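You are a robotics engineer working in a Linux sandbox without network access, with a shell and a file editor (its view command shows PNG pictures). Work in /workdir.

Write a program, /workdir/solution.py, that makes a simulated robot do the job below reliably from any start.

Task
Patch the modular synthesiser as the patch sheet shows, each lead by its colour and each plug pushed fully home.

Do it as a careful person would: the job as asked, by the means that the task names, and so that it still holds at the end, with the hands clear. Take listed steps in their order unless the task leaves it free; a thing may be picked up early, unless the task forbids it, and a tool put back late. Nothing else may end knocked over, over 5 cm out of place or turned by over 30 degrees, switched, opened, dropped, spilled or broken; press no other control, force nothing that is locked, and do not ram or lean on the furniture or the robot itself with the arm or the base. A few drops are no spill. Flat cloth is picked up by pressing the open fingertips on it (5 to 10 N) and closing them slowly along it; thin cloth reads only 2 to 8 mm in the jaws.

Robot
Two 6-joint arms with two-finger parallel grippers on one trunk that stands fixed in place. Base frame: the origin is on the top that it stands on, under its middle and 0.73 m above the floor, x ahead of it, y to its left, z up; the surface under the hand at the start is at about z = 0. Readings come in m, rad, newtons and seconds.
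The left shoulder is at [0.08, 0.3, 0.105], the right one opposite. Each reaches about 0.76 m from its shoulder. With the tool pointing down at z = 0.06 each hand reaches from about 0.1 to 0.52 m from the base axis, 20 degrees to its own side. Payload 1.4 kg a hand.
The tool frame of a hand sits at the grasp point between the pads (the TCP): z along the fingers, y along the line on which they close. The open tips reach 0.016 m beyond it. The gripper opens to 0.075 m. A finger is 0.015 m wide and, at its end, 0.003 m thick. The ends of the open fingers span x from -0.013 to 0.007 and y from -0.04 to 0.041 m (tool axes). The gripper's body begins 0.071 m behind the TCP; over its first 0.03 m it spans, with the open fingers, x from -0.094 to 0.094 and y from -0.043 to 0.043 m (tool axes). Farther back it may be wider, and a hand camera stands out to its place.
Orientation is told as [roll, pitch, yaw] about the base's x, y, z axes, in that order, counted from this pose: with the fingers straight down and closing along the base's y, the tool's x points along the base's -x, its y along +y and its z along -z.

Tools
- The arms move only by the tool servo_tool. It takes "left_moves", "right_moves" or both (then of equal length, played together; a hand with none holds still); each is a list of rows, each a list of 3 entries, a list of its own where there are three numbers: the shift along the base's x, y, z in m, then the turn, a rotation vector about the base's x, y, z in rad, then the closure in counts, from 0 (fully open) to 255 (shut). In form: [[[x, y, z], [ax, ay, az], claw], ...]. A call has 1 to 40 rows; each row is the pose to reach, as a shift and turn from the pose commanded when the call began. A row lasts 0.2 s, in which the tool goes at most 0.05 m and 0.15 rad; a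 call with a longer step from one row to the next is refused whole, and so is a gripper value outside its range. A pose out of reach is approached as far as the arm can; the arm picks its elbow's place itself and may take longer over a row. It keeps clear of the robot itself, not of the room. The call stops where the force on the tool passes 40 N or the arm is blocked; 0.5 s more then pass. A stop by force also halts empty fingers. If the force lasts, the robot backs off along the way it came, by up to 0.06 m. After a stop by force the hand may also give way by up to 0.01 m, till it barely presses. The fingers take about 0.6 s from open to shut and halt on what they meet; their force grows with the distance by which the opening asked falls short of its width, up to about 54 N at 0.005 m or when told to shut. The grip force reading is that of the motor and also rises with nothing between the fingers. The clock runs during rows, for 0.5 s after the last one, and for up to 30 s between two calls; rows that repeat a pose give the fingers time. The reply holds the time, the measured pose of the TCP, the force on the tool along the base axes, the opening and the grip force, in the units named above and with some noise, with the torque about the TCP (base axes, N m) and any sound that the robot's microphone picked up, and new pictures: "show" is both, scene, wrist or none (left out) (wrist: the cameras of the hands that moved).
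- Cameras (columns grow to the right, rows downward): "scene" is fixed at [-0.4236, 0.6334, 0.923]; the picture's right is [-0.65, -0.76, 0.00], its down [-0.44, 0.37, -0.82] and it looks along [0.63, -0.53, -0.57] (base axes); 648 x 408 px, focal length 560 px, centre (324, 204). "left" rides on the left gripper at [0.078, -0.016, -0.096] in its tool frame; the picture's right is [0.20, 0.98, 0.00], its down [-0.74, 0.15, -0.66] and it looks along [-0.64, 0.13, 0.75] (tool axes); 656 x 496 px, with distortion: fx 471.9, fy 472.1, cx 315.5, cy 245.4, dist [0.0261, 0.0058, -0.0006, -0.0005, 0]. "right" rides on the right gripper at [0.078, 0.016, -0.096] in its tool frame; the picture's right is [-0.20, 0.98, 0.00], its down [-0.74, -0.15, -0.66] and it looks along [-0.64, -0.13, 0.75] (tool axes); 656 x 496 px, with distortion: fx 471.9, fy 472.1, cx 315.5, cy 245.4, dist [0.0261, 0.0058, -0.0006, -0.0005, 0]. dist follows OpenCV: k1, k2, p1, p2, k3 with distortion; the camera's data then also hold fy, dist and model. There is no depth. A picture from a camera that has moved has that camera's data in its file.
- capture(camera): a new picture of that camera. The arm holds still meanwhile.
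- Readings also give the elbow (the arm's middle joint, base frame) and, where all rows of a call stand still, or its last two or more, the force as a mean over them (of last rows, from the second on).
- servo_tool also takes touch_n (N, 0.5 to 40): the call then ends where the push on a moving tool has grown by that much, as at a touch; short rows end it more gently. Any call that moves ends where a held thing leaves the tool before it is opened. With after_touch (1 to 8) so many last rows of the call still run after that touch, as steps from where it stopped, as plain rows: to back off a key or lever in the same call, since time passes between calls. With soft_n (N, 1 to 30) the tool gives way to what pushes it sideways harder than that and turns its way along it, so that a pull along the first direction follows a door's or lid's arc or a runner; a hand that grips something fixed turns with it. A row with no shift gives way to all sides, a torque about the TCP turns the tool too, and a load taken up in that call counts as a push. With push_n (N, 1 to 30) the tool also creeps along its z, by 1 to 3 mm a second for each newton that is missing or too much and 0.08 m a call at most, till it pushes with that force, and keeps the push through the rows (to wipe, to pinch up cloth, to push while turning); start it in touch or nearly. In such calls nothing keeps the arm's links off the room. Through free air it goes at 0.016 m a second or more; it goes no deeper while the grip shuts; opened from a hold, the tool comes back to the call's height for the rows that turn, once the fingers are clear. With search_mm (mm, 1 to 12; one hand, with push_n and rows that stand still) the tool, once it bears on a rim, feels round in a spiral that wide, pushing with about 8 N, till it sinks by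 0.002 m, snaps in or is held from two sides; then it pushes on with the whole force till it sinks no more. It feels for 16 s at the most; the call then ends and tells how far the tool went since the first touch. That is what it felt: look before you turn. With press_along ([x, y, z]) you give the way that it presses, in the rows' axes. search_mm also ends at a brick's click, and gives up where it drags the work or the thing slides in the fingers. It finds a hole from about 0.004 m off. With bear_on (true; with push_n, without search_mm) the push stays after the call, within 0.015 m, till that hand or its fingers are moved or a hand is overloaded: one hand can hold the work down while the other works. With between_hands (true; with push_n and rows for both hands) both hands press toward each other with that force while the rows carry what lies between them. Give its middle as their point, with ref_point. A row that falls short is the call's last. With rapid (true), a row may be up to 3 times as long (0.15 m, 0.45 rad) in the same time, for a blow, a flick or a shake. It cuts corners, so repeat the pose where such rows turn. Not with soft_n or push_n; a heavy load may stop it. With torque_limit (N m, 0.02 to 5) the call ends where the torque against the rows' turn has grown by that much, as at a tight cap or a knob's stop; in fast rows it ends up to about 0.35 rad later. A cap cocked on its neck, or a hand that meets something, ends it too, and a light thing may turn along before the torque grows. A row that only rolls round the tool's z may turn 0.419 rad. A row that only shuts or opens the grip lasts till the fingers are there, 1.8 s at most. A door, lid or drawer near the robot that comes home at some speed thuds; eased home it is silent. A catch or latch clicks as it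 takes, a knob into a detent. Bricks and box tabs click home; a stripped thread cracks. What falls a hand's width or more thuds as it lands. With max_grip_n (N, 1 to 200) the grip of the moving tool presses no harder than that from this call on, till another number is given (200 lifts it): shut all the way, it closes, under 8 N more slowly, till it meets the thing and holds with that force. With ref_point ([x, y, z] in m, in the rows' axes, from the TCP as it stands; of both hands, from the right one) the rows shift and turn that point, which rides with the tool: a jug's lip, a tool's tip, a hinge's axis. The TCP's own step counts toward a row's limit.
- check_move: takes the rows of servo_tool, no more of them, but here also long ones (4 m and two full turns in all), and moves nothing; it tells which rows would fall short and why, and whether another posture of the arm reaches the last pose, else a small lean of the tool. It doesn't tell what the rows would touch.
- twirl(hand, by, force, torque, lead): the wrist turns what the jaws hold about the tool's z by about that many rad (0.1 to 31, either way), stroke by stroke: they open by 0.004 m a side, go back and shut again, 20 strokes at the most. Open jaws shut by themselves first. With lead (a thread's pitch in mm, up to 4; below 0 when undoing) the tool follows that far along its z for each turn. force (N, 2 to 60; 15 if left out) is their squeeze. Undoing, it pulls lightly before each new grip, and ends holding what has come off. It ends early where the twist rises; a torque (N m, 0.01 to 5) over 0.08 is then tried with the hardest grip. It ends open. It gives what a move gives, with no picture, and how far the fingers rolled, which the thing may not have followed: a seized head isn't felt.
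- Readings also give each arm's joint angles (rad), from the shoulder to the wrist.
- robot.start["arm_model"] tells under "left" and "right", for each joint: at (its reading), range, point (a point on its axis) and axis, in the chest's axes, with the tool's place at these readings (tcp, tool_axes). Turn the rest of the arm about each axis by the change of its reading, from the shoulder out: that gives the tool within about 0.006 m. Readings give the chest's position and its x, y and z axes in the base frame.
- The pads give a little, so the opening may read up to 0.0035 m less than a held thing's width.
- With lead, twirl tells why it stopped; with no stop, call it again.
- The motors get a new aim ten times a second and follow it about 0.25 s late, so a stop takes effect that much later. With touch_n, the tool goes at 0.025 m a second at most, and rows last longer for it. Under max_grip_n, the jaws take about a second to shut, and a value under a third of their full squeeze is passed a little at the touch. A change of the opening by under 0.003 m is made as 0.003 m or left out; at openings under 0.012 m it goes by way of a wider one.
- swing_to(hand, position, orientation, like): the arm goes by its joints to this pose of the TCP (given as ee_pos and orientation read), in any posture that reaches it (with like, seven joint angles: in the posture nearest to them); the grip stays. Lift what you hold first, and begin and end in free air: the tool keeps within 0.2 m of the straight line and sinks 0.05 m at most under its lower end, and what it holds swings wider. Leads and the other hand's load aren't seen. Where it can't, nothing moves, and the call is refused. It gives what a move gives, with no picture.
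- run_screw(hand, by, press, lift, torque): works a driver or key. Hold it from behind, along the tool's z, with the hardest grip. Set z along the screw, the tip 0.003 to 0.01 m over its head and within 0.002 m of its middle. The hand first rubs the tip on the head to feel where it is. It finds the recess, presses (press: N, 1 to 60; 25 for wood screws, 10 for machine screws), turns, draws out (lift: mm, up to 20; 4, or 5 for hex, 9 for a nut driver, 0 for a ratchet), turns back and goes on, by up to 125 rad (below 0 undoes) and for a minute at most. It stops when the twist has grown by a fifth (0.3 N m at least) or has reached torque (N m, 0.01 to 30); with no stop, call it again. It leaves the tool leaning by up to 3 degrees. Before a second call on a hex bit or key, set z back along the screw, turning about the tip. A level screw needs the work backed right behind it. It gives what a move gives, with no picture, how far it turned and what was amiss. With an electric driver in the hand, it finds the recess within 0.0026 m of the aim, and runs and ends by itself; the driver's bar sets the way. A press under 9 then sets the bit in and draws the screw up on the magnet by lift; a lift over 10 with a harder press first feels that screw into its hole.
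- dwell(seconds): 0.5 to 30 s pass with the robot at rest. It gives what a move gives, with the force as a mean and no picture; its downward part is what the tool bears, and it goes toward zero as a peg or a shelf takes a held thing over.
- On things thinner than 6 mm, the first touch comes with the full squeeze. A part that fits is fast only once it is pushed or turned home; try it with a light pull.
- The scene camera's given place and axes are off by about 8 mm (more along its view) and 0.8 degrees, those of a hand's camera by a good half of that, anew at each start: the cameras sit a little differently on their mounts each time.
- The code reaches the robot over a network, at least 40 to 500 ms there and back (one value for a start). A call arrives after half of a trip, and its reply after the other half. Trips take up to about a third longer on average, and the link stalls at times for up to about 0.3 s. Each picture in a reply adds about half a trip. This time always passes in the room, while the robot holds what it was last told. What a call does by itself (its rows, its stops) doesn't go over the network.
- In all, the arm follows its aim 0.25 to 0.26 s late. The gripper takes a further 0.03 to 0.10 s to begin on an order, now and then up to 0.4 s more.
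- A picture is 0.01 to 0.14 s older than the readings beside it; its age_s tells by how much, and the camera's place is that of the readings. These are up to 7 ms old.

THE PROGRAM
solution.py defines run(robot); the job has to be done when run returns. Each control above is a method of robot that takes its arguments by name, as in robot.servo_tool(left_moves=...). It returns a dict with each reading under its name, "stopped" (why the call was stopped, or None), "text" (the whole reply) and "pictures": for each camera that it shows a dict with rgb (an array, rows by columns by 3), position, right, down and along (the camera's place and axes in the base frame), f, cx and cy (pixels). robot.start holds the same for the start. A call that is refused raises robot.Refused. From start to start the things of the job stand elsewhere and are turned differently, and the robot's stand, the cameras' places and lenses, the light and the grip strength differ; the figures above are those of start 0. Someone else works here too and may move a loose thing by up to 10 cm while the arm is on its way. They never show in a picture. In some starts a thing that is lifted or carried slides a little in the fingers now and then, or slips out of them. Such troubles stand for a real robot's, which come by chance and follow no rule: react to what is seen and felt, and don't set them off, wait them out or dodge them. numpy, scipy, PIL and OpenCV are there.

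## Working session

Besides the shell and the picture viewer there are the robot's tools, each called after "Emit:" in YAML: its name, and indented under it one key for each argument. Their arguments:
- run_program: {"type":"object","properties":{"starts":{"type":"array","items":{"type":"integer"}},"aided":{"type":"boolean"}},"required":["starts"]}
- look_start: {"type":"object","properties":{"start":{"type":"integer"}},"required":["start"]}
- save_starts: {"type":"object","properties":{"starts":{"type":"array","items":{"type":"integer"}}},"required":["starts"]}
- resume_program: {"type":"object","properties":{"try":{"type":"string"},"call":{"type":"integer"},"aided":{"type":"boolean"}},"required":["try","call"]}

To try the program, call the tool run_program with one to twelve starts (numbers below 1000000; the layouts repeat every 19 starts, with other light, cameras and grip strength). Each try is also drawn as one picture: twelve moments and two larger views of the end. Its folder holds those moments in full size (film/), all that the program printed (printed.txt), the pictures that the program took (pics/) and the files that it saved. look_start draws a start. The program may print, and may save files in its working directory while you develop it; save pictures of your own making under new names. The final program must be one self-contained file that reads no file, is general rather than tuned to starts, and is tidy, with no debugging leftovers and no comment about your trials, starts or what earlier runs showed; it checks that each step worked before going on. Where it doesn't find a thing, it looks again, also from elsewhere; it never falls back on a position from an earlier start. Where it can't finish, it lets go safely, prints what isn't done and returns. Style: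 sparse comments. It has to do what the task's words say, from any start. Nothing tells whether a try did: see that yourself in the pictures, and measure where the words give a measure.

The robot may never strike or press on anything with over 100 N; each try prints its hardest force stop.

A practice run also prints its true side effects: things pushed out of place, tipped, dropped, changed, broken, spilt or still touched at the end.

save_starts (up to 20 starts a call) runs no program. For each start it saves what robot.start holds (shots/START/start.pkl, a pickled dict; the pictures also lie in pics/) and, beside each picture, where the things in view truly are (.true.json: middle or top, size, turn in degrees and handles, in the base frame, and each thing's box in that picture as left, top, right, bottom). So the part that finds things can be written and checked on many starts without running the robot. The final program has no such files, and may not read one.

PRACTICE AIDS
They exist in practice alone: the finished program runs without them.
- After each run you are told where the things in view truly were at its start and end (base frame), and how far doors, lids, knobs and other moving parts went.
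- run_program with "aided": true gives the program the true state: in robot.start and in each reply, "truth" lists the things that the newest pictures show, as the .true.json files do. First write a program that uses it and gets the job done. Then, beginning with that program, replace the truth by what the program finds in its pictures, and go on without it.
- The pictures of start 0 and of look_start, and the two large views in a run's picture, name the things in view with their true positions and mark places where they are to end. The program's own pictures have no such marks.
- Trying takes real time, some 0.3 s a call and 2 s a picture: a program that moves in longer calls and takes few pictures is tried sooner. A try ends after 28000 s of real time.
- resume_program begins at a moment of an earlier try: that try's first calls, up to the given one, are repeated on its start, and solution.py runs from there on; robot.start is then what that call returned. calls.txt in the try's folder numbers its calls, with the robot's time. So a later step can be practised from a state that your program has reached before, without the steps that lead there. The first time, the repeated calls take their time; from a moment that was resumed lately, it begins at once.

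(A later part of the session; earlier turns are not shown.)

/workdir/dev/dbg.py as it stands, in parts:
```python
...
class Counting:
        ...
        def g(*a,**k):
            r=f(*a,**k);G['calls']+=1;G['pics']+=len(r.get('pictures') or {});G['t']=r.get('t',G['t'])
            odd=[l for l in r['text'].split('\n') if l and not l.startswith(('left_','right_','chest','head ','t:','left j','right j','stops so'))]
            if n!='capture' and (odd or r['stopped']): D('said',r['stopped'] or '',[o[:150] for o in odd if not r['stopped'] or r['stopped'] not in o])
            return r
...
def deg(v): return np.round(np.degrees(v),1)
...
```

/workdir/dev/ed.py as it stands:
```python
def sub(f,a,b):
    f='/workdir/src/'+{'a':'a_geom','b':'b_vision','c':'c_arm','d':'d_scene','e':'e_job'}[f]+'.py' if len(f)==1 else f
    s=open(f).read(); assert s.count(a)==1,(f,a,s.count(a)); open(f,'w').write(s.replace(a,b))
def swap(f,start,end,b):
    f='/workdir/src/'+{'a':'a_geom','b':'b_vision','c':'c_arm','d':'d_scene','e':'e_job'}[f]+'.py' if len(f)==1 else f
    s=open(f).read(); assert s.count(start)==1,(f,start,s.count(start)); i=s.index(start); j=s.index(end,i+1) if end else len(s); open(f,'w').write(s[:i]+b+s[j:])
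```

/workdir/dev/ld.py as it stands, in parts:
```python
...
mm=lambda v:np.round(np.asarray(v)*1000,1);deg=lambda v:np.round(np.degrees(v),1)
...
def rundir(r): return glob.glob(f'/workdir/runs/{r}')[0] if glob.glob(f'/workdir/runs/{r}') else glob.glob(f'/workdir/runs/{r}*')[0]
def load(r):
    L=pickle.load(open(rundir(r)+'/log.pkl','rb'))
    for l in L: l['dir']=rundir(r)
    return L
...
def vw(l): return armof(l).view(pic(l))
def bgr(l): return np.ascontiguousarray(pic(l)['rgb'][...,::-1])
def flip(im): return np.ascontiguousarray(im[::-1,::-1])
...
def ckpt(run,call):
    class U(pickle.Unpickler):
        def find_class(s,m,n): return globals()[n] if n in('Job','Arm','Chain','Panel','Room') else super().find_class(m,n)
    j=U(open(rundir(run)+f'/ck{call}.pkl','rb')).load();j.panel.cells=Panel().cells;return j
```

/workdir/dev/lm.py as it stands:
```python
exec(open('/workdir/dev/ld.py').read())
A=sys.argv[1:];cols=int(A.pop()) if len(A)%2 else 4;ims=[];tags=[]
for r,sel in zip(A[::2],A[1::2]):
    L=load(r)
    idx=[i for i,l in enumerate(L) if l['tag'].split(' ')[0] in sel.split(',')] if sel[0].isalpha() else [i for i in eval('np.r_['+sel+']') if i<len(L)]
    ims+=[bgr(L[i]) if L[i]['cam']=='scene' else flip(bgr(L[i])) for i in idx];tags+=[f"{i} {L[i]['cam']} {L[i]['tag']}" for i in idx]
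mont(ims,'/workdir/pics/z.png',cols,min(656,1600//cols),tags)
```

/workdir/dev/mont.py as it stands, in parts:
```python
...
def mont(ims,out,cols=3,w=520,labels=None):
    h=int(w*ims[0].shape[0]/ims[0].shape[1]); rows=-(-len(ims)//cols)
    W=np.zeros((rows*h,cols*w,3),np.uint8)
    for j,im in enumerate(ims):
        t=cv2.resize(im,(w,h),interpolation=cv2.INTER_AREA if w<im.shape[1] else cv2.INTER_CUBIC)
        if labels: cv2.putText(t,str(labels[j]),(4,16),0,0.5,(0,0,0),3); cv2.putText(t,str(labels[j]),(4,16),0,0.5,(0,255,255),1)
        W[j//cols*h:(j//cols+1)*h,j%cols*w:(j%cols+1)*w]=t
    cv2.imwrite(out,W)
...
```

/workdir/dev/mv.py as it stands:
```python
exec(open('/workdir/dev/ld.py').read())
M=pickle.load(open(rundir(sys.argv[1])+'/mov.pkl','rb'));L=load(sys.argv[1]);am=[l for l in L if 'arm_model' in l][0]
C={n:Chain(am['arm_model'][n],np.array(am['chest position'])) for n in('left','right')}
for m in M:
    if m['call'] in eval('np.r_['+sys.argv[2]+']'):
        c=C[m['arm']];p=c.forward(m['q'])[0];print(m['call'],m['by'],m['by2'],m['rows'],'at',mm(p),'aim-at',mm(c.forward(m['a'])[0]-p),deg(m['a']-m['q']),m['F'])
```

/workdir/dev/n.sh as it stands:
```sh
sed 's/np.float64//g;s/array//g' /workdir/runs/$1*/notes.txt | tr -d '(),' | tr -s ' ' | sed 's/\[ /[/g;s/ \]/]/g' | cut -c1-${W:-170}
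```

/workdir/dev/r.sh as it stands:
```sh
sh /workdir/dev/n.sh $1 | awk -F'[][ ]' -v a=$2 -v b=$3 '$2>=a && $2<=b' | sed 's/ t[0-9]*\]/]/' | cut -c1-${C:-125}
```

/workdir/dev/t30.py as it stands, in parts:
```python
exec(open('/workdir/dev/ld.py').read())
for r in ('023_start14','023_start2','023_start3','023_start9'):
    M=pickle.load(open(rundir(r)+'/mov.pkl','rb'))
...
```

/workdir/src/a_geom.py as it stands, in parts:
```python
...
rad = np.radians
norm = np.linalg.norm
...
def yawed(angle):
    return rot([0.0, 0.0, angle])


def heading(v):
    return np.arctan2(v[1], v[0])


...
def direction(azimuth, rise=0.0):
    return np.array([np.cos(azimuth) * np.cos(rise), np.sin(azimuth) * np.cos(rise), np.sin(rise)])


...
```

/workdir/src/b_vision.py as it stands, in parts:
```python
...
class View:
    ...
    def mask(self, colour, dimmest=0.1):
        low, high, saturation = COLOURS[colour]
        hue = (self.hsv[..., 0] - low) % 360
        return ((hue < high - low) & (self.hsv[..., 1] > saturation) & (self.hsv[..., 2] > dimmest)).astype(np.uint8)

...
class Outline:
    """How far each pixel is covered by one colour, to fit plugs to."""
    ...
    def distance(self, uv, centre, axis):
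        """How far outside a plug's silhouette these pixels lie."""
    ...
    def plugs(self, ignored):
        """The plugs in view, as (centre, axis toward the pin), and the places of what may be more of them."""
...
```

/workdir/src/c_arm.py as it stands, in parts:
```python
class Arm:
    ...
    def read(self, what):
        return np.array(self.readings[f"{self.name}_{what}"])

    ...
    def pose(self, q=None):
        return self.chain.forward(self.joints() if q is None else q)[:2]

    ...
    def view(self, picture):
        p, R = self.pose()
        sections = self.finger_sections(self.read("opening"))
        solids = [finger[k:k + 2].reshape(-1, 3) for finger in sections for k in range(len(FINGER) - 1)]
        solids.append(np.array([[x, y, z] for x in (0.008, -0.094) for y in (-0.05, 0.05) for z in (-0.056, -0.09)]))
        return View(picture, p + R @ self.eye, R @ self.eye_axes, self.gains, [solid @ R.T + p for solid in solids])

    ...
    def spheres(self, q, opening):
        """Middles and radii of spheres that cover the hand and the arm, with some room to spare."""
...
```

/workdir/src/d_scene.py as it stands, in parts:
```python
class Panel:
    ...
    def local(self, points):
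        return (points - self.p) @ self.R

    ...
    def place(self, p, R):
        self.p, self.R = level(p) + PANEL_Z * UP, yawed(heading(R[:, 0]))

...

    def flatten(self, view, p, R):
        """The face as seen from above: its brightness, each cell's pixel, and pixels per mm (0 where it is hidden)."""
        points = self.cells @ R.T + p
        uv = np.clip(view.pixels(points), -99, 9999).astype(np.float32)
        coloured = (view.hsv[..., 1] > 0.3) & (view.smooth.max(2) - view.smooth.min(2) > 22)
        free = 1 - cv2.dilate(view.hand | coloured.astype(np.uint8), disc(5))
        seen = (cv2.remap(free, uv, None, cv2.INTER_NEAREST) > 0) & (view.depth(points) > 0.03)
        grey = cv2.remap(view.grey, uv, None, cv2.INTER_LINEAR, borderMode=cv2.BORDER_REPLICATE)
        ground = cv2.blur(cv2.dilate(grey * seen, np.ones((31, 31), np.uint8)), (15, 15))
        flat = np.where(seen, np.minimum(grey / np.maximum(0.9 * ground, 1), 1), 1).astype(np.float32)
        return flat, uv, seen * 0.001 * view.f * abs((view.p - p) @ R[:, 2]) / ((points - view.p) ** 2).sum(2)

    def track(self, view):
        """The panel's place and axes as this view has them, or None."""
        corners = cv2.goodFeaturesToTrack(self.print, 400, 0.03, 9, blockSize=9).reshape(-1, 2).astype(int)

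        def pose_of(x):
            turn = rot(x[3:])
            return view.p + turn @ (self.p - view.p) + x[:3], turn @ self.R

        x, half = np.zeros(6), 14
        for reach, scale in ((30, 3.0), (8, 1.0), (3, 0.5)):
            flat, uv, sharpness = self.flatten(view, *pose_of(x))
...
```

```bash
cd /workdir; sh dev/r.sh 023_start3 88 108 | cut -c1-150; sh dev/r.sh 023_start3 62 66; python3 dev/lm.py 023_start3 93,94,97,98,99,103,115,116,117 023_start2 33,35,43,44,45,46,47 4
```

```text
[88 c226] off [0.8 -3.5 3.4] tilt 1 shift [-1.4 1. 1.2] [1.4 -3.8 -0.3]
[89 c228] off [0.2 -0.6 4.8] tilt 0.8 shift [-0.9 0.5 1.2] [1.8 -3.9 -2.3]
[90 c230] lost True 0
[90 c231] insert orange 12 az 20.6 tip [21. -0.2 28.2]
[91 c233] off [-0.9 -2.4 28.8] tilt 1.4 shift [1.3 0.4 1.7] [-3.1 -0.1 2.1]
[92 c235] off [-0.6 -0.5 6.4] tilt 0.4 shift [1.3 0.7 1.4] [-0.2 -1.4 0.]
[93 c237] lost True 0
[93 c240] laid 110 [1.2 1.5 1.9]
[93 c242] FAIL real 480 cpu 34.74
[93 c242] CHECKPOINT 242 orange
[94 c244] find orange [231.2 -210.9 0.] True [] [[302.8 -100.3 5.8]
[95 c246] find orange [302.8 -100.3 5.8] True [] [[218.5 -168.5 100.6]
[96 c248] find orange [361.6 39.7 52.1] True [] []
[97 c250] find orange [278.6 -239. 0.] True [] [[392.7 71.5 21.1]]
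[98 c252] find orange [392.7 71.5 21.1] True [] []
[99 c254] find orange [427.7 -256. 0.] True [] [[333.6 -127. 24.1]]
[100 c256] find orange [333.6 -127. 24.1] True [] [[390.5 40. 40.2]]
[101 c258] find orange [155.1 -174.6 0.] True [] [[216.3 -149.7 60.3]]
[101 c258] find orange [271.5 -36.9 0.] False [] []
[102 c260] find orange [564.5 -291.8 0.] True [] []
[103 c262] find orange [138. 28.6 0.] True [] []
[104 c264] find orange [334.6 -366.2 0.] True [] []
[104 c264] find orange [294.1 161.8 0.] False [] []
[104 c264] FAIL real 510.6 cpu 41.85
[104 c265] CHECKPOINT 265 green
[105 c267] find green [415.7 348.3 12.8] True [[380. 343.9 9.8] -78.2 -13.4 [419.7 347.9 10.6] -76.1 -13.4] []
[106 c269] hover green cost 0.4 60 [0.29 0. -0.96] [106.6 298.5 -46.2] [2.8 -1. -4.8] -84.7 0.0
[106 c269] true [0.37 0.346 0.006] -173 90 [0.0 0.012]
[106 c269] true [0.412 0.351 0.006] -173 90 [0.0 0.012]
[106 c274] gripped p=[420.6 348.4 17.4] z=[0.03 -0.29 -0.96] F=[0.6 1.6 4.9] open=0.0106 gf=58.6
[106 c274] pinch-plug [-1.8 0.8 -0.8]
[106 c274] true [0.41 0.351 0.006] -172 90 [0.0 0.013]
[107 c276] hold [-2.7 0.5 15.3] [75. -0.8] 29.8 [1. 1. 1. 0. 0.] 0.0106 true 72.5
[108 c279] wipe 0.0 0.08726646259971647 26 found [-2.1 0.4 -2.]
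[108 c282] wiped [-2.8 9.6 -9.6] [0.3 2.9 -1.4] 4.7 0.0116
[62 c146] hover orange cost 4.773 60 [0.47 0.34 -0.81] [177.2 -317.1 -46.2] [5. -5.8 -3.1] -7.0 0.0
[62 c146] true [0.217 -0.341 0.006] 90 90 [-0.002 0.014]
[62 c146] true [0.432 -0.262 0.007] -107 86 [-0.003 0.017]
[62 c150] gripped p=[425.2 -268.8 18.6] z=[0.21 -0.56 -0.8] F=[1.9 3.4 5.4] open=0.0093 gf=58.7
[62 c150] pinch-plug [2.5 -1.5 1.7]
[62 c150] true [0.434 -0.267 0.006] -126 90 [-0.002 0.014]
[63 c152] hold [-3.4 0.6 14.7] [67.4 -1.9] 29.1 [1. 1. 1. 0. 0.] 0.0093 true 59.0
[64 c155] wipe 0.0 0.3490658503988659 26 found [-2.8 -0.6 -5.4]
[64 c158] wiped [-3.5 -10.7 -11.7] [-1.3 -5.7 0.1] 5.4 0.0104
[65 c160] hold [-8.1 0.6 17.4] [32.3 1.2] 33.8 [0. 0. 0. 0. 0.] 0.0004 true 33.0
[65 c160] FAIL real 274.9 cpu 22.26
[65 c160] CHECKPOINT 160 orange
[66 c162] find orange [230. -172.6 0.] True [] [[265.3 -166.4 5.8]
```

View /workdir/pics/z.png

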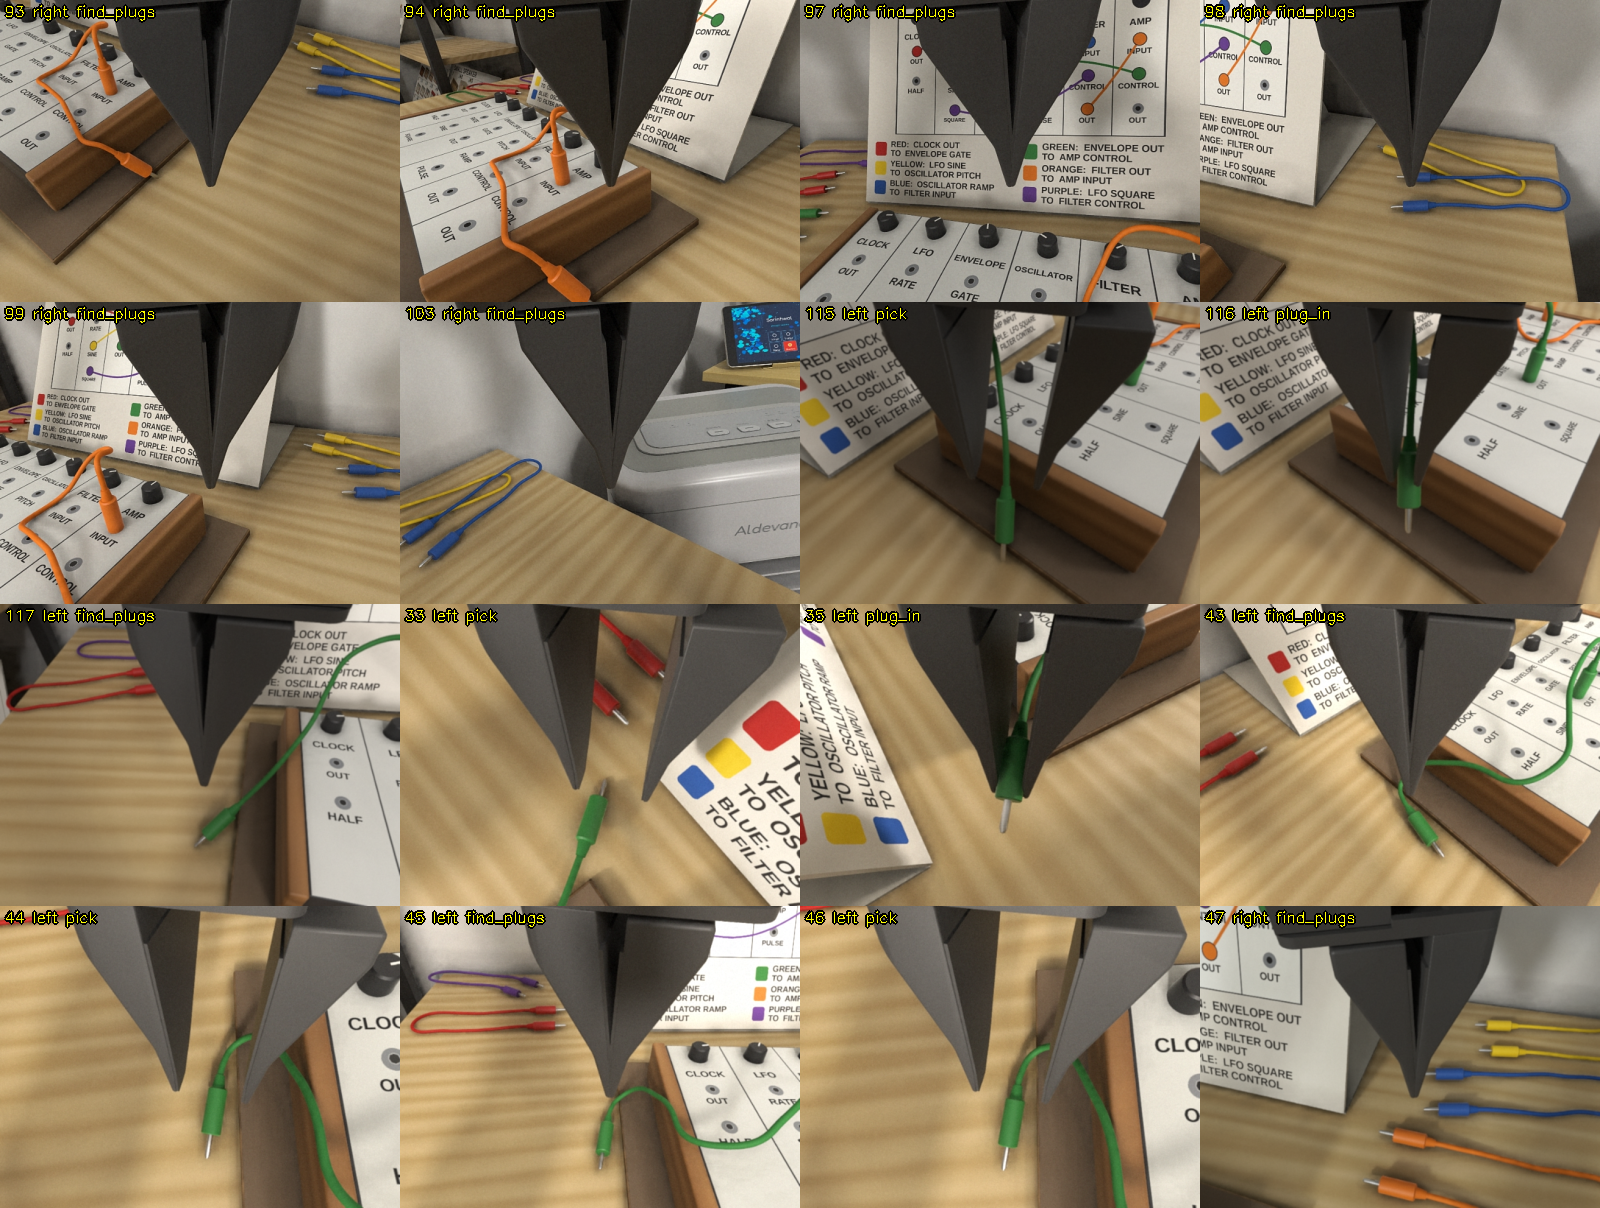

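```bash
cd /workdir; sh dev/r.sh 023_start2 40 47 | grep -v 'true \[0.2[0-9]* 0.0'| cut -c1-150; grep -h -B1 pinch-plug runs/023*/notes.txt | grep -v '^--' | paste - - | sed 's/.*p=\(\[[^]]*\]\) z=\(\[[^]]*\]\) F=\(\[[^]]*\]\) open=\([0-9.]*\).*pinch-plug/\1 \2 \4/' | tr -s ' ' | awk '{print}' | head -50
```

```text
[40 c109] hover green cost 0.8444 60 [0.5 -0. -0.87] [-14.7 210.4 -46.1] [-2.3 -1.2 -4.8] 168.3 -14.8
[40 c109] true [0.187 0.003 0.063] 112 0 [0.038 0.088]
[40 c109] true [0.199 0.186 0.007] 72 86 [-0.003 0.017]
[40 c113] gripped p=[203.8 183.7 24.3] z=[-0.5 -0.03 -0.87] F=[5. -0.9 10.4] open=0.0103 gf=54.0
[40 c113] pinch-plug [0.5 -3.5 6.5]
[40 c113] true [0.198 0.183 0.008] 84 86 [-0.002 0.018]
[41 c115] hold [-5.3 0.8 19.4] [63.2 2.3] 32.4 [1. 1. 1. 0. 0.] 0.0103 true 56.5
[42 c117] wipe 0.045 0.08726646259971647 26 found [-0.8 1.4 -3.1]
[42 c120] wiped [39.2 9.5 -9.1] [-1.2 5.5 0.4] 5.8 0.0109
[43 c122] hold [-8.6 0.8 22.1] [42.6 0.3] 28 [1. 1. 1. 1. 1.] 0.0099 true 38.0
[43 c124] laid 110 [0.5 -1.2 6.]
[43 c126] FAIL real 267.9 cpu 18.11
[43 c126] CHECKPOINT 126 green
[44 c128] find green [230.5 201.9 0.] True [[222.2 191.5 6.2] 167.3 0.0] []
[45 c130] hover green cost 0.7 68 [0.37 0. -0.93] [4.6 216.8 -44.] [-2.8 1.1 1.8] 167.7 0.0
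[45 c130] true [0.187 0.003 0.063] 112 0 [0.038 0.088]
[45 c130] true [0.218 0.191 0.007] 66 83 [-0.004 0.019]
[45 c134] gripped p=[219.6 180.9 30.8] z=[-0.36 0.02 -0.93] F=[0.5 -1.3 15.9] open=0.0 gf=42.1
[45 c134] pinch-plug [-0.5 -12.3 10.6]
[45 c134] true [0.218 0.191 0.007] 69 85 [-0.003 0.017]
[45 c136] FAIL real 283.3 cpu 19.25
[45 c136] CHECKPOINT 136 green
[46 c138] find green [222.2 191.5 6.2] True [[221.4 192.3 9.6] 168.2 0.0] []
[47 c140] hover green cost 0.4 60 [0.5 0. -0.87] [4.9 217.2 -45.6] [-1.5 0.7 -3.2] 166.8 -15.9
[47 c140] true [0.187 0.003 0.063] 112 0 [0.038 0.088]
[47 c140] true [0.218 0.191 0.007] 68 84 [-0.004 0.018]
[47 c146] gripped p=[217.3 191.3 23.5] z=[-0.45 0.08 -0.89] F=[7.5 -1.3 15.1] open=0.0084 gf=53.4
[47 c146] pinch-plug [-5.3 -1.3 5.1]
[47 c146] true [0.213 0.191 0.006] 77 90 [-0.003 0.014]
[47 c147] said stopped in row 3 left hand: the held thing left the tool; the commanded pose is now the measured one []
[47 c149] FAIL real 301.8 cpu 20.37
[47 c150] CHECKPOINT 150 orange
[363.4 198.9 13.6] [-0.04 -0.51 -0.86] 0.0108 [-2. -0.9 -4. ]
[296.9 150.6 28.7] [ 0.02 -0.14 -0.99] 0.0108 [ 1.2 1. -2.8]
[ 414.2 -340.7 17.1] [-0.11 0.48 -0.87] 0.0103 [ 3.6 -0.9 -0.6]
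[ 265.6 -338.8 19.8] [-0.33 -0.37 -0.87] 0.0019 [-0.1 0.3 -1.7]
[ 260.7 -320.3 19.9] [-0.43 -0.22 -0.87] 0.0024 [ 0.2 1. -1.6]
[ 223.1 -324.5 14. ] [-0.46 -0.18 -0.87] 0.0108 [ 0.3 2.5 -4.7]
[463.3 186.6 12.2] [ 0.08 -0.59 -0.8 ] 0.0108 [ 1.2 -1. -5.2]
[370.8 239.8 16.1] [ 0.26 0.44 -0.86] 0.0108 [-0.7 2.1 -3.6]
[248.7 200.9 16.6] [-0.33 -0.38 -0.87] 0.0108 [-1.7 0.6 -2.3]
[304. 151.6 25.7] [ 0.31 -0.08 -0.95] 0.0092 [ 4. -0.5 -0.7]
[287.3 157.2 23.5] [ 0.24 -0.04 -0.97] 0.0105 [ 7.7 -2.2 0.3]
[ 475.1 -359.9 14.9] [ 0. 0.4 -0.92] 0.0105 [ 1.4 -0.4 -3. ]
[ 341.6 -332.2 19.4] [ 0.69 -0.04 -0.72] 0.0 [1.6 0.1 3.6]
[318.1 254.1 13.5] [ 0.08 -0.51 -0.86] 0.0107 [-4.6 -2.2 -4.2]
[348.2 201. 13.9] [ 0.09 0.09 -0.99] 0.0107 [-0.2 1.5 -4.1]
[203.8 183.7 24.3] [-0.5 -0.03 -0.87] 0.0103 [ 0.5 -3.5 6.5]
[219.6 180.9 30.8] [-0.36 0.02 -0.93] 0.0 [ -0.5 -12.3 10.6]
[217.3 191.3 23.5] [-0.45 0.08 -0.89] 0.0084 [-5.3 -1.3 5.1]
[ 387.7 -289.8 17.5] [ 0.01 0.5 -0.87] 0.0107 [ 1.9 -0.3 -5.3]
[ 259.1 -281.4 28.9] [-0.12 -0.13 -0.98] 0.0 [ 0.7 0.3 -4. ]
[ 235.1 -291.7 19.3] [-0.4 -0.3 -0.87] 0.0105 [-0.2 0.5 -8.3]
[444.1 263.9 11.7] [ 0.03 -0.49 -0.87] 0.0105 [ 2.1 -0.6 -6. ]
[ 359.6 -227.7 11.6] [ 0.06 0.38 -0.92] 0.0104 [-2.7 0.8 -6.4]
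[ 425.2 -268.8 18.6] [ 0.21 -0.56 -0.8 ] 0.0093 [ 2.5 -1.5 1.7]
[ 343.8 -167.9 17.3] [-0.39 0.34 -0.86] 0.0101 [ 2.7 -0.5 -0.2]
[ 339.9 -269.4 14.2] [-0.29 -0.4 -0.87] 0.0107 [ 0.7 1. -3.6]
[420.6 348.4 17.4] [ 0.03 -0.29 -0.96] 0.0106 [-1.8 0.8 -0.8]
[301.4 259.6 43.5] [ 0.04 -0.09 -0.99] 0.0096 [ 2.2 -0.2 2.1]
[284.9 283.2 28.5] [-0.04 0.09 -1. ] 0.0107 [4. 3. 1.6]
[ 451.8 -273.9 12.8] [ 0.15 0.48 -0.86] 0.0106 [ 3.5 -0.6 -5.2]
[ 330.9 -241.5 26.2] [-0.28 -0.22 -0.93] 0.0099 [1.3 0.5 1. ]
[458. 296.8 17. ] [ 0.12 -0.48 -0.87] 0.0106 [ 1. 0.2 -0.7]
[263.9 263.9 17.4] [-0.18 -0.47 -0.86] 0.0106 [-0.2 -0.9 -0.2]
[266.2 268.5 17.5] [-0.06 -0.5 -0.86] 0.0106 [-1.2 -0.1 -0.4]
[240.3 349.6 18.4] [ 0.33 -0.39 -0.86] 0.0106 [2.4 1.8 0.8]
[206.6 330.8 17.9] [-0.49 -0.11 -0.86] 0.0106 [-0.2 -0. -1.5]
[ 490.5 -297.4 19.2] [ 0. 0.24 -0.97] 0.0099 [3.5 0.5 1. ]
```

```bash
cd /workdir; python3 dev/mv.py 023_start2 108:114,129:135,139:147; python3 - <<'E'
exec(open('/workdir/dev/ld.py').read())
M=pickle.load(open(rundir('023_start2')+'/mov.pkl','rb'));j=ckpt('023_start2',126);a=j.arms[0]
print(deg(a.chain.low),deg(a.chain.high),deg(a.offsets),j.panel.p,deg(heading(j.panel.R[:,0])))
for m in M:
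    if m['call'] in(112,133,145):
        mid,r=a.spheres(m['q'],0.028);d=j.room.distance(mid[:-2])-r[:-2];k=np.argsort(d)[:3]
        p,R=a.pose(m['q']);print(deg(m['q']-a.offsets),k,mm(d[k]),mm(j.panel.local(mid[k[0]])),'eye',mm(p+R@a.eye))
E
```

```text
108 travel pick 10 at [216.5 188.5  70.6] aim-at [ 2.1 -1.   0.3] [-0.2  0.9 -0.9  0.5 -0.2  0.3] [-5.2  2.3 -0.9]
110 bring pick 4 at [204.7 187.5  34.4] aim-at [-1.4 -0.6 -0.7] [ 0.   0.2  0.2 -0.1 -0.3  0.1] [ 2.9 -0.7  0.3]
111 nudge settle 1 at [203.  188.   34.1] aim-at [-0.8 -1.6 -0.3] [ 0.2  0.   0.1 -0.1 -0.4  0.3] [1.4 0.2 0. ]
112 nudge pick 5 at [204.4 186.6  24.4] aim-at [ -2.3  -0.2 -15.9] [ 0.3  2.3  1.5 -3.2  0.   0.2] [ 4.5 -0.3 11.8]
113 grip pick 3 at [203.8 183.7  24.3] aim-at [ -1.6   2.8 -15.8] [ 0.4  2.2  1.4 -3.   1.1 -0.1] [ 5.  -0.9 10.4]
129 travel pick 8 at [229.  189.1  68.9] aim-at [ 3.4  0.1 -1.3] [-0.6  0.7 -0.5 -0.1 -0.2 -0.2] [-4.2  2.1 -1.1]
131 bring pick 3 at [223.  192.3  38.6] aim-at [-2.7  0.1 -2.4] [-0.   0.2  0.6 -0.3 -0.3  0.4] [-0.2 -1.5  2.1]
132 nudge settle 1 at [220.4 192.3  37.7] aim-at [-2.3  0.2 -1.4] [-0.1 -0.1  0.6 -0.3 -0.4  0.1] [ 1.9 -0.3  1.4]
133 nudge pick 5 at [220.8 190.6  33. ] aim-at [ -2.7   1.9 -23.2] [ 0.5  2.7  2.8 -4.7  0.9  0.9] [ 2.8  1.3 17.7]
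134 grip pick 3 at [219.6 180.9  30.8] aim-at [ -1.6  11.5 -21. ] [-0.5  3.   2.3 -3.2  3.   1. ] [ 0.5 -1.3 15.9]
139 travel pick 6 at [241.9 186.9  65.8] aim-at [-0.4  0.1  0.3] [-0.1  0.6 -0.4  0.6 -0.3 -0.3] [-5.7  1.6 -1.5]
141 bring pick 4 at [230.3 190.5  44. ] aim-at [-7.2  1.7 -9.7] [ 0.6  0.7  2.2 -1.8  0.1 -0.1] [ 2.6 -0.5  8.1]
142 nudge settle 1 at [230.4 190.5  41.2] aim-at [-13.2   3.2  -6.9] [ 0.9  1.   2.4 -0.3  0.1  0. ] [ 8.   0.8 10.2]
143 nudge settle 1 at [230.2 189.7  39. ] aim-at [-19.2   5.6  -4.7] [ 1.1  1.1  2.8  0.8  0.1 -0.1] [7.4 0.5 9.7]
144 nudge settle 1 at [229.8 189.7  36.3] aim-at [-25.2   8.   -2. ] [ 1.2  1.4  2.8  2.4  0.  -0.2] [ 8.4 -0.1 10.3]
145 nudge pick 5 at [227.6 189.6  33.7] aim-at [-23.    8.1 -26.1] [ 1.4  4.8  4.4 -2.6  0.6  0.1] [ 7.7  2.9 25.5]
146 grip pick 3 at [217.3 191.3  23.5] aim-at [-12.7   6.4 -16. ] [ 0.5  2.6  2.9 -2.1  0.6 -0.1] [ 7.5 -1.3 15.1]
[-148.  -88.    2.  -88.    2. -118.] [173. 118. 175.  84. 178. 118.] [-1.7  1.  -0.3  0.4 -0.9  2.8] [ 0.2063 -0.0239  0.052 ] -2.3
[ 24.5  19.1 117.5  69.5  79.3  17.6] [ 14 122  38] [4.8 5.1 5.5] [-13.  194.8 -43.9] eye [184.3 174.3 140. ]
[ 27.8  15.1 115.7  68.7  84.7   9.6] [70 94 46] [0.4 0.5 4.1] [ 79.  176.    0.1] eye [183.3 188.2 145. ]
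[ 26.6  18.3 112.6  70.8  83.7   8.6] [ 70  46 114] [1.1 4.1 7.6] [ 87.  176.1  -2. ] eye [194.8 187.4 147.1]
```

```bash
cd /workdir; cp -r src /tmp/src_023; cat > /tmp/e.py <<'E'
exec(open('/workdir/dev/ed.py').read())
sub('d','''    def flatten(self, view, p, R):
        """The face as seen from above: its brightness, each cell's pixel, and pixels per mm (0 where it is hidden)."""
        points = self.cells @ R.T + p
''','''    def flatten(self, view, p, R, cells=None):
        """The face as seen from above: its brightness, each cell's pixel, and pixels per mm (0 where it is hidden)."""
        points = (self.cells if cells is None else cells) @ R.T + p
''')
sub('d','''    def track(self, view):
        """The panel's place and axes as this view has them, or None."""
''','''    def search(self, view):
        """The rough place and axes, far round the last ones, at which the print fits this view best."""
        def ink(flat, seen):
            coarse, seen = (cv2.resize(image.astype(np.float32), None, fx=0.25, fy=0.25, interpolation=cv2.INTER_AREA) for image in (flat, seen))
            return np.clip(cv2.GaussianBlur(coarse, (0, 0), 0.8) - cv2.GaussianBlur(coarse, (0, 0), 4), -0.25, 0.25) * seen

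        reach = 0.14
        x, y = np.mgrid[-0.082 - reach:0.05 + reach:self.CELL, -0.154 - reach:0.154 + reach:self.CELL]
        flat, _, sharpness = self.flatten(view, self.p, self.R, np.dstack([x, y, 0 * x]))
        seen, printed = ink(flat, sharpness > 0.4), ink(self.print, self.sharpness > 0)
        middle = (0.154 + reach) / (4 * self.CELL), (0.082 + reach) / (4 * self.CELL)
        fits = []
        for turn in np.arange(-36, 37, 1.5):
            turned = cv2.warpAffine(seen, cv2.getRotationMatrix2D(middle, -turn, 1), seen.shape[::-1])
            _, peak, _, (column, row) = cv2.minMaxLoc(cv2.matchTemplate(turned, printed, cv2.TM_CCORR))
            fits.append((peak, turn, 4 * self.CELL * row - reach, 4 * self.CELL * column - reach))
        _, turn, x, y = max(fits)
        self.dbg=sorted(fits)[::-1] #DBG
        R = self.R @ yawed(rad(turn))
        return self.p + R @ [x, y, 0], R

    def track(self, view, origin, axes):
        """The panel's place and axes as this view has them, from a close guess; or None."""
''')
sub('d',"return view.p + turn @ (self.p - view.p) + x[:3], turn @ self.R","return view.p + turn @ (origin - view.p) + x[:3], turn @ axes")
E
python3 /tmp/e.py; cat > dev/t31.py <<'E'
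exec(open('/workdir/dev/ld.py').read())
L=load('023_start9');j=ckpt('023_start9',154);P=j.panel
print(P.p,deg(heading(P.R[:,0])))
for i,l in enumerate(L):
    T=[t for t in l.get('truth') or [] if 'synth' in t['name']]
    if i>=44 and i<76 and l['cam']!='scene':
        v=vw(l);t=time.time();g=P.search(v);f=P.track(v,*g)
        b=P.dbg[0];o=[d for d in P.dbg if abs(d[1]-b[1])>6 or norm(np.subtract(d[2:],b[2:]))>0.03][0]
        print(i,l['tag'],round(l['t']),T and (T[0].get('centre'),T[0].get('yaw')),mm(g[0][:2]),deg(heading(g[1][:,0])),round(b[0],1),round(o[0],1),f and (mm(f[0]),deg(heading(f[1][:,0]))),round(time.time()-t,1))
E
python3 dev/t31.py | sed 's/np.float64//g;s/array//g'
```

```text
[0.2977 0.0247 0.052 ] 2.4
44 insert 165 [] [287.6  26. ] 3.9 6.7 6.6 (([296. ,  22.8,  48.1]), (2.6)) 0.5
46 find_plugs 180 [] [417.9 -24.4] 2.4 8.1 5.8 None 0.2
47 find_plugs 182 [] [452.5 -60. ] 9.9 2.0 1.7 None 0.2
48 pick 186 [] [378.4 -77. ] 9.9 1.1 0.9 None 0.2
49 pick 188 [] [349.7 -71.3] 2.4 0.9 0.8 None 0.2
50 pick 192 [] [322.5 -46.9] 6.9 1.1 1.0 None 0.2
51 pick 194 [] [351.6 -67.2] 2.4 0.6 0.6 None 0.2
52 plug_in 202 [] [309.9 -40.5] 5.4 1.0 0.8 None 0.2
53 wipe 206 [] [293.7  24.5] 2.4 14.1 6.4 (([295. ,  25.4,  48.4]), (2.7)) 0.4
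54 wipe 216 [] [208.4 -85. ] 17.4 0.2 0.2 None 0.2
55 insert 221 [] [293.6  26.5] 2.4 19.3 7.8 (([297.4,  24. ,  49.7]), (2.7)) 0.4
56 insert 223 [] [293.7  24.5] 2.4 21.1 9.4 (([298.2,  23.1,  49.3]), (2.6)) 0.4
57 insert 225 [] [293.7  24.5] 2.4 21.4 7.7 (([298. ,  22.8,  49.3]), (2.6)) 0.4
58 insert 226 [] [293.7  24.5] 2.4 22.3 9.2 (([297.9,  22.7,  49.8]), (2.5)) 0.4
59 insert 230 [] [291.6  26.4] 2.4 16.5 8.1 (([297.5,  23. ,  48.5]), (2.6)) 0.4
61 find_plugs 244 ([0.305, -0.069, 0.037], -84.0) [430.6 107.2] -0.6 3.0 2.8 None 0.2
62 pick 251 ([0.305, -0.069, 0.037], -84.0) [405.5 142.6] -8.1 0.1 0.1 None 0.2
63 plug_in 260 ([0.305, -0.07, 0.037], -84.0) [433.8 152.8] 0.9 0.1 0.1 None 0.2
64 wipe 267 ([0.305, -0.07, 0.037], -84.0) [403.  139.5] -0.6 5.3 3.1 None 0.2
65 find_plugs 280 ([0.305, -0.071, 0.037], -84.0) [421.6 107.9] -5.1 2.2 2.0 None 0.2
66 pick 285 ([0.305, -0.071, 0.037], -84.0) [309.3 182.4] 27.9 0.1 0.1 None 0.3
67 plug_in 295 ([0.305, -0.071, 0.037], -84.0) [345.2 178.7] 27.9 0.4 0.4 None 0.2
68 wipe 302 ([0.304, -0.072, 0.037], -84.0) [403.  141.5] -0.6 4.1 3.0 None 0.2
69 find_plugs 315 ([0.304, -0.072, 0.037], -84.0) [453.8 127.6] -8.1 1.8 1.5 None 0.2
70 pick 319 ([0.304, -0.073, 0.037], -84.0) [236.4 172.7] -6.6 0.1 0.1 None 0.2
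71 plug_in 328 ([0.304, -0.073, 0.037], -84.0) [331.6 143.5] -6.6 0.4 0.3 None 0.2
72 wipe 335 ([0.304, -0.073, 0.037], -84.0) [399.  139.6] -0.6 4.5 3.1 None 0.2
73 find_plugs 348 ([0.304, -0.074, 0.037], -84.0) [427.2 161.3] -0.6 2.9 2.3 None 0.2
74 pick 355 ([0.304, -0.074, 0.037], -84.0) [214.  161.3] 2.4 0.9 0.9 None 0.3
75 plug_in 364 ([0.304, -0.075, 0.037], -84.0) [216.  161.4] 2.4 0.7 0.7 None 0.2
```

```bash
cd /workdir; cat > dev/t31.py <<'E'
exec(open('/workdir/dev/ld.py').read())
rng=np.random.default_rng(1)
for run,ck,idx in(('023_start9',154,(3,4,53,55)),('023_start14',625,(233,235,244,246,241)),('023_start3',242,(93,94,99,100))):
  L=load(run);j=ckpt(run,ck);P=j.panel;p0,R0=P.p,P.R
  for i in idx:
    v=vw(L[i]);out=[]
    for k in range(3):
        P.place(p0+0.1*direction(rng.uniform(0,6.3)),R0@yawed(rng.uniform(-.5,.5)))
        g=P.search(v);f=P.track(v,*g)
        out.append(f"{P.dbg[0][0]:.0f} "+('None' if not f else f"{mm(f[0]-p0)} {deg(heading(f[1][:,0])-heading(R0[:,0]))}"))
    print(run,i,L[i]['tag'],out)
L=load('023_start3');j=ckpt('023_start3',242);ims=[]
for i in (93,94,99,100):
    v=vw(L[i]);m=v.mask('orange')>0;V=v.hsv[...,2]
    print(np.percentile(V[m],[5,25,50,75,95,99]).round(2),np.percentile(v.hsv[...,1][m],[5,50,95]).round(2))
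    for d in (0.1,0.55*np.percentile(V[m],99),0.65*np.percentile(V[m],99)):
        o=Outline(v,'orange',d);pl,h=o.plugs(0*o.mask);print(i,round(d,2),[(mm(c),deg(np.arcsin(a[2]))) for c,a in pl],len(h));im=bgr(L[i]).copy();im[o.mask>0]=255;ims.append(flip(im))
mont(ims,'/workdir/pics/z.png',3,400,['']*12)
E
python3 dev/t31.py | sed 's/np.float64//g;s/array//g'
```

```text
023_start9 3 glance ['44 [-7.3 -5.8  4.6] 0.9', '42 [-7.3 -5.8  4.6] 0.9', '44 [-7.3 -5.8  4.6] 0.9']
023_start9 4 glance ['37 [-6.1 -3.8  5.5] 1.0', '39 [-6.1 -3.8  5.5] 1.0', '40 [-6.1 -3.8  5.5] 1.0']
023_start9 53 wipe ['13 [-2.7  0.8 -3.6] 0.4', '13 [-2.7  0.8 -3.6] 0.4', '13 [-2.7  0.8 -3.6] 0.4']
023_start9 55 insert ['19 [-0.3 -0.7 -2.3] 0.3', '19 [-0.3 -0.7 -2.3] 0.3', '19 [-0.3 -0.7 -2.3] 0.3']
023_start14 233 wipe ['10 [-1.8  1.1 -3.1] -0.0', '10 [-1.8  1.1 -3.1] -0.0', '10 [-1.8  1.1 -3.1] -0.0']
023_start14 235 insert ['10 [ 1.2  0.2 -0.6] 0.0', '11 [ 1.1  0.2 -0.6] 0.0', '11 [ 1.1  0.2 -0.6] 0.0']
023_start14 244 wipe ['10 None', '6 [ 0.9 -1.9 -5.5] -0.3', '6 [ 0.9 -1.9 -5.5] -0.3']
023_start14 246 insert ['6 None', '8 None', '6 None']
023_start14 241 find_plugs ['1 None', '0 None', '0 None']
023_start3 93 find_plugs ['13 [-1.7 -3.  -7.2] -0.1', '12 [-1.7 -3.  -7.2] -0.1', '13 [-1.7 -3.1 -7.2] -0.1']
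023_start3 94 find_plugs ['17 [ 0.5 -0.7 -5.4] -0.2', '18 [ 0.5 -0.7 -5.4] -0.2', '17 [ 0.5 -0.7 -5.4] -0.2']
023_start3 99 find_plugs ['10 [ 0.7 -1.9 -6.3] -0.2', '10 [ 0.7 -1.9 -6.3] -0.2', '10 [ 0.7 -1.9 -6.3] -0.2']
023_start3 100 find_plugs ['6 None', '3 None', '3 None']
[0.21 0.26 0.31 0.61 0.77 0.84] [0.64 0.69 0.86]
93 0.1 [(([289.6, -72.8,  60.4]), (-89.4))] 3
93 0.46 [(([ 241.3, -137.9,   27. ]), (-58.6)), (([290.7, -71.1,  59.4]), (-87.7))] 1
93 0.54 [(([ 242.9, -135.7,   23.7]), (-57.5))] 2
[0.23 0.27 0.32 0.63 0.8  0.88] [0.63 0.67 0.86]
94 0.1 [(([291.9, -70.4,  61.8]), (-88.3))] 2
94 0.48 [(([ 246. , -133.9,   25.3]), (-59.0)), (([291.7, -70.4,  62.2]), (-85.1))] 1
94 0.57 [(([ 246.9, -131.8,   22.1]), (-56.4))] 2
[0.25 0.3  0.61 0.8  0.89 0.94] [0.63 0.76 0.85]
99 0.1 [(([292. , -71.4,  61.4]), (-89.5)), (([429.7,  16.3,  60. ]), (32.4))] 1
99 0.52 [(([292.5, -70.5,  60.9]), (-87.6)), (([429.7,  16.3,  60. ]), (32.4))] 1
99 0.61 [(([429.7,  16.3,  60. ]), (32.4))] 2
[0.22 0.24 0.29 0.66 0.74 0.83] [0.63 0.67 0.87]
100 0.1 [] 1
100 0.46 [(([ 240.2, -133.3,   27.8]), (-56.9))] 0
100 0.54 [(([ 240.8, -132.8,   27.1]), (-56.7))] 0
```

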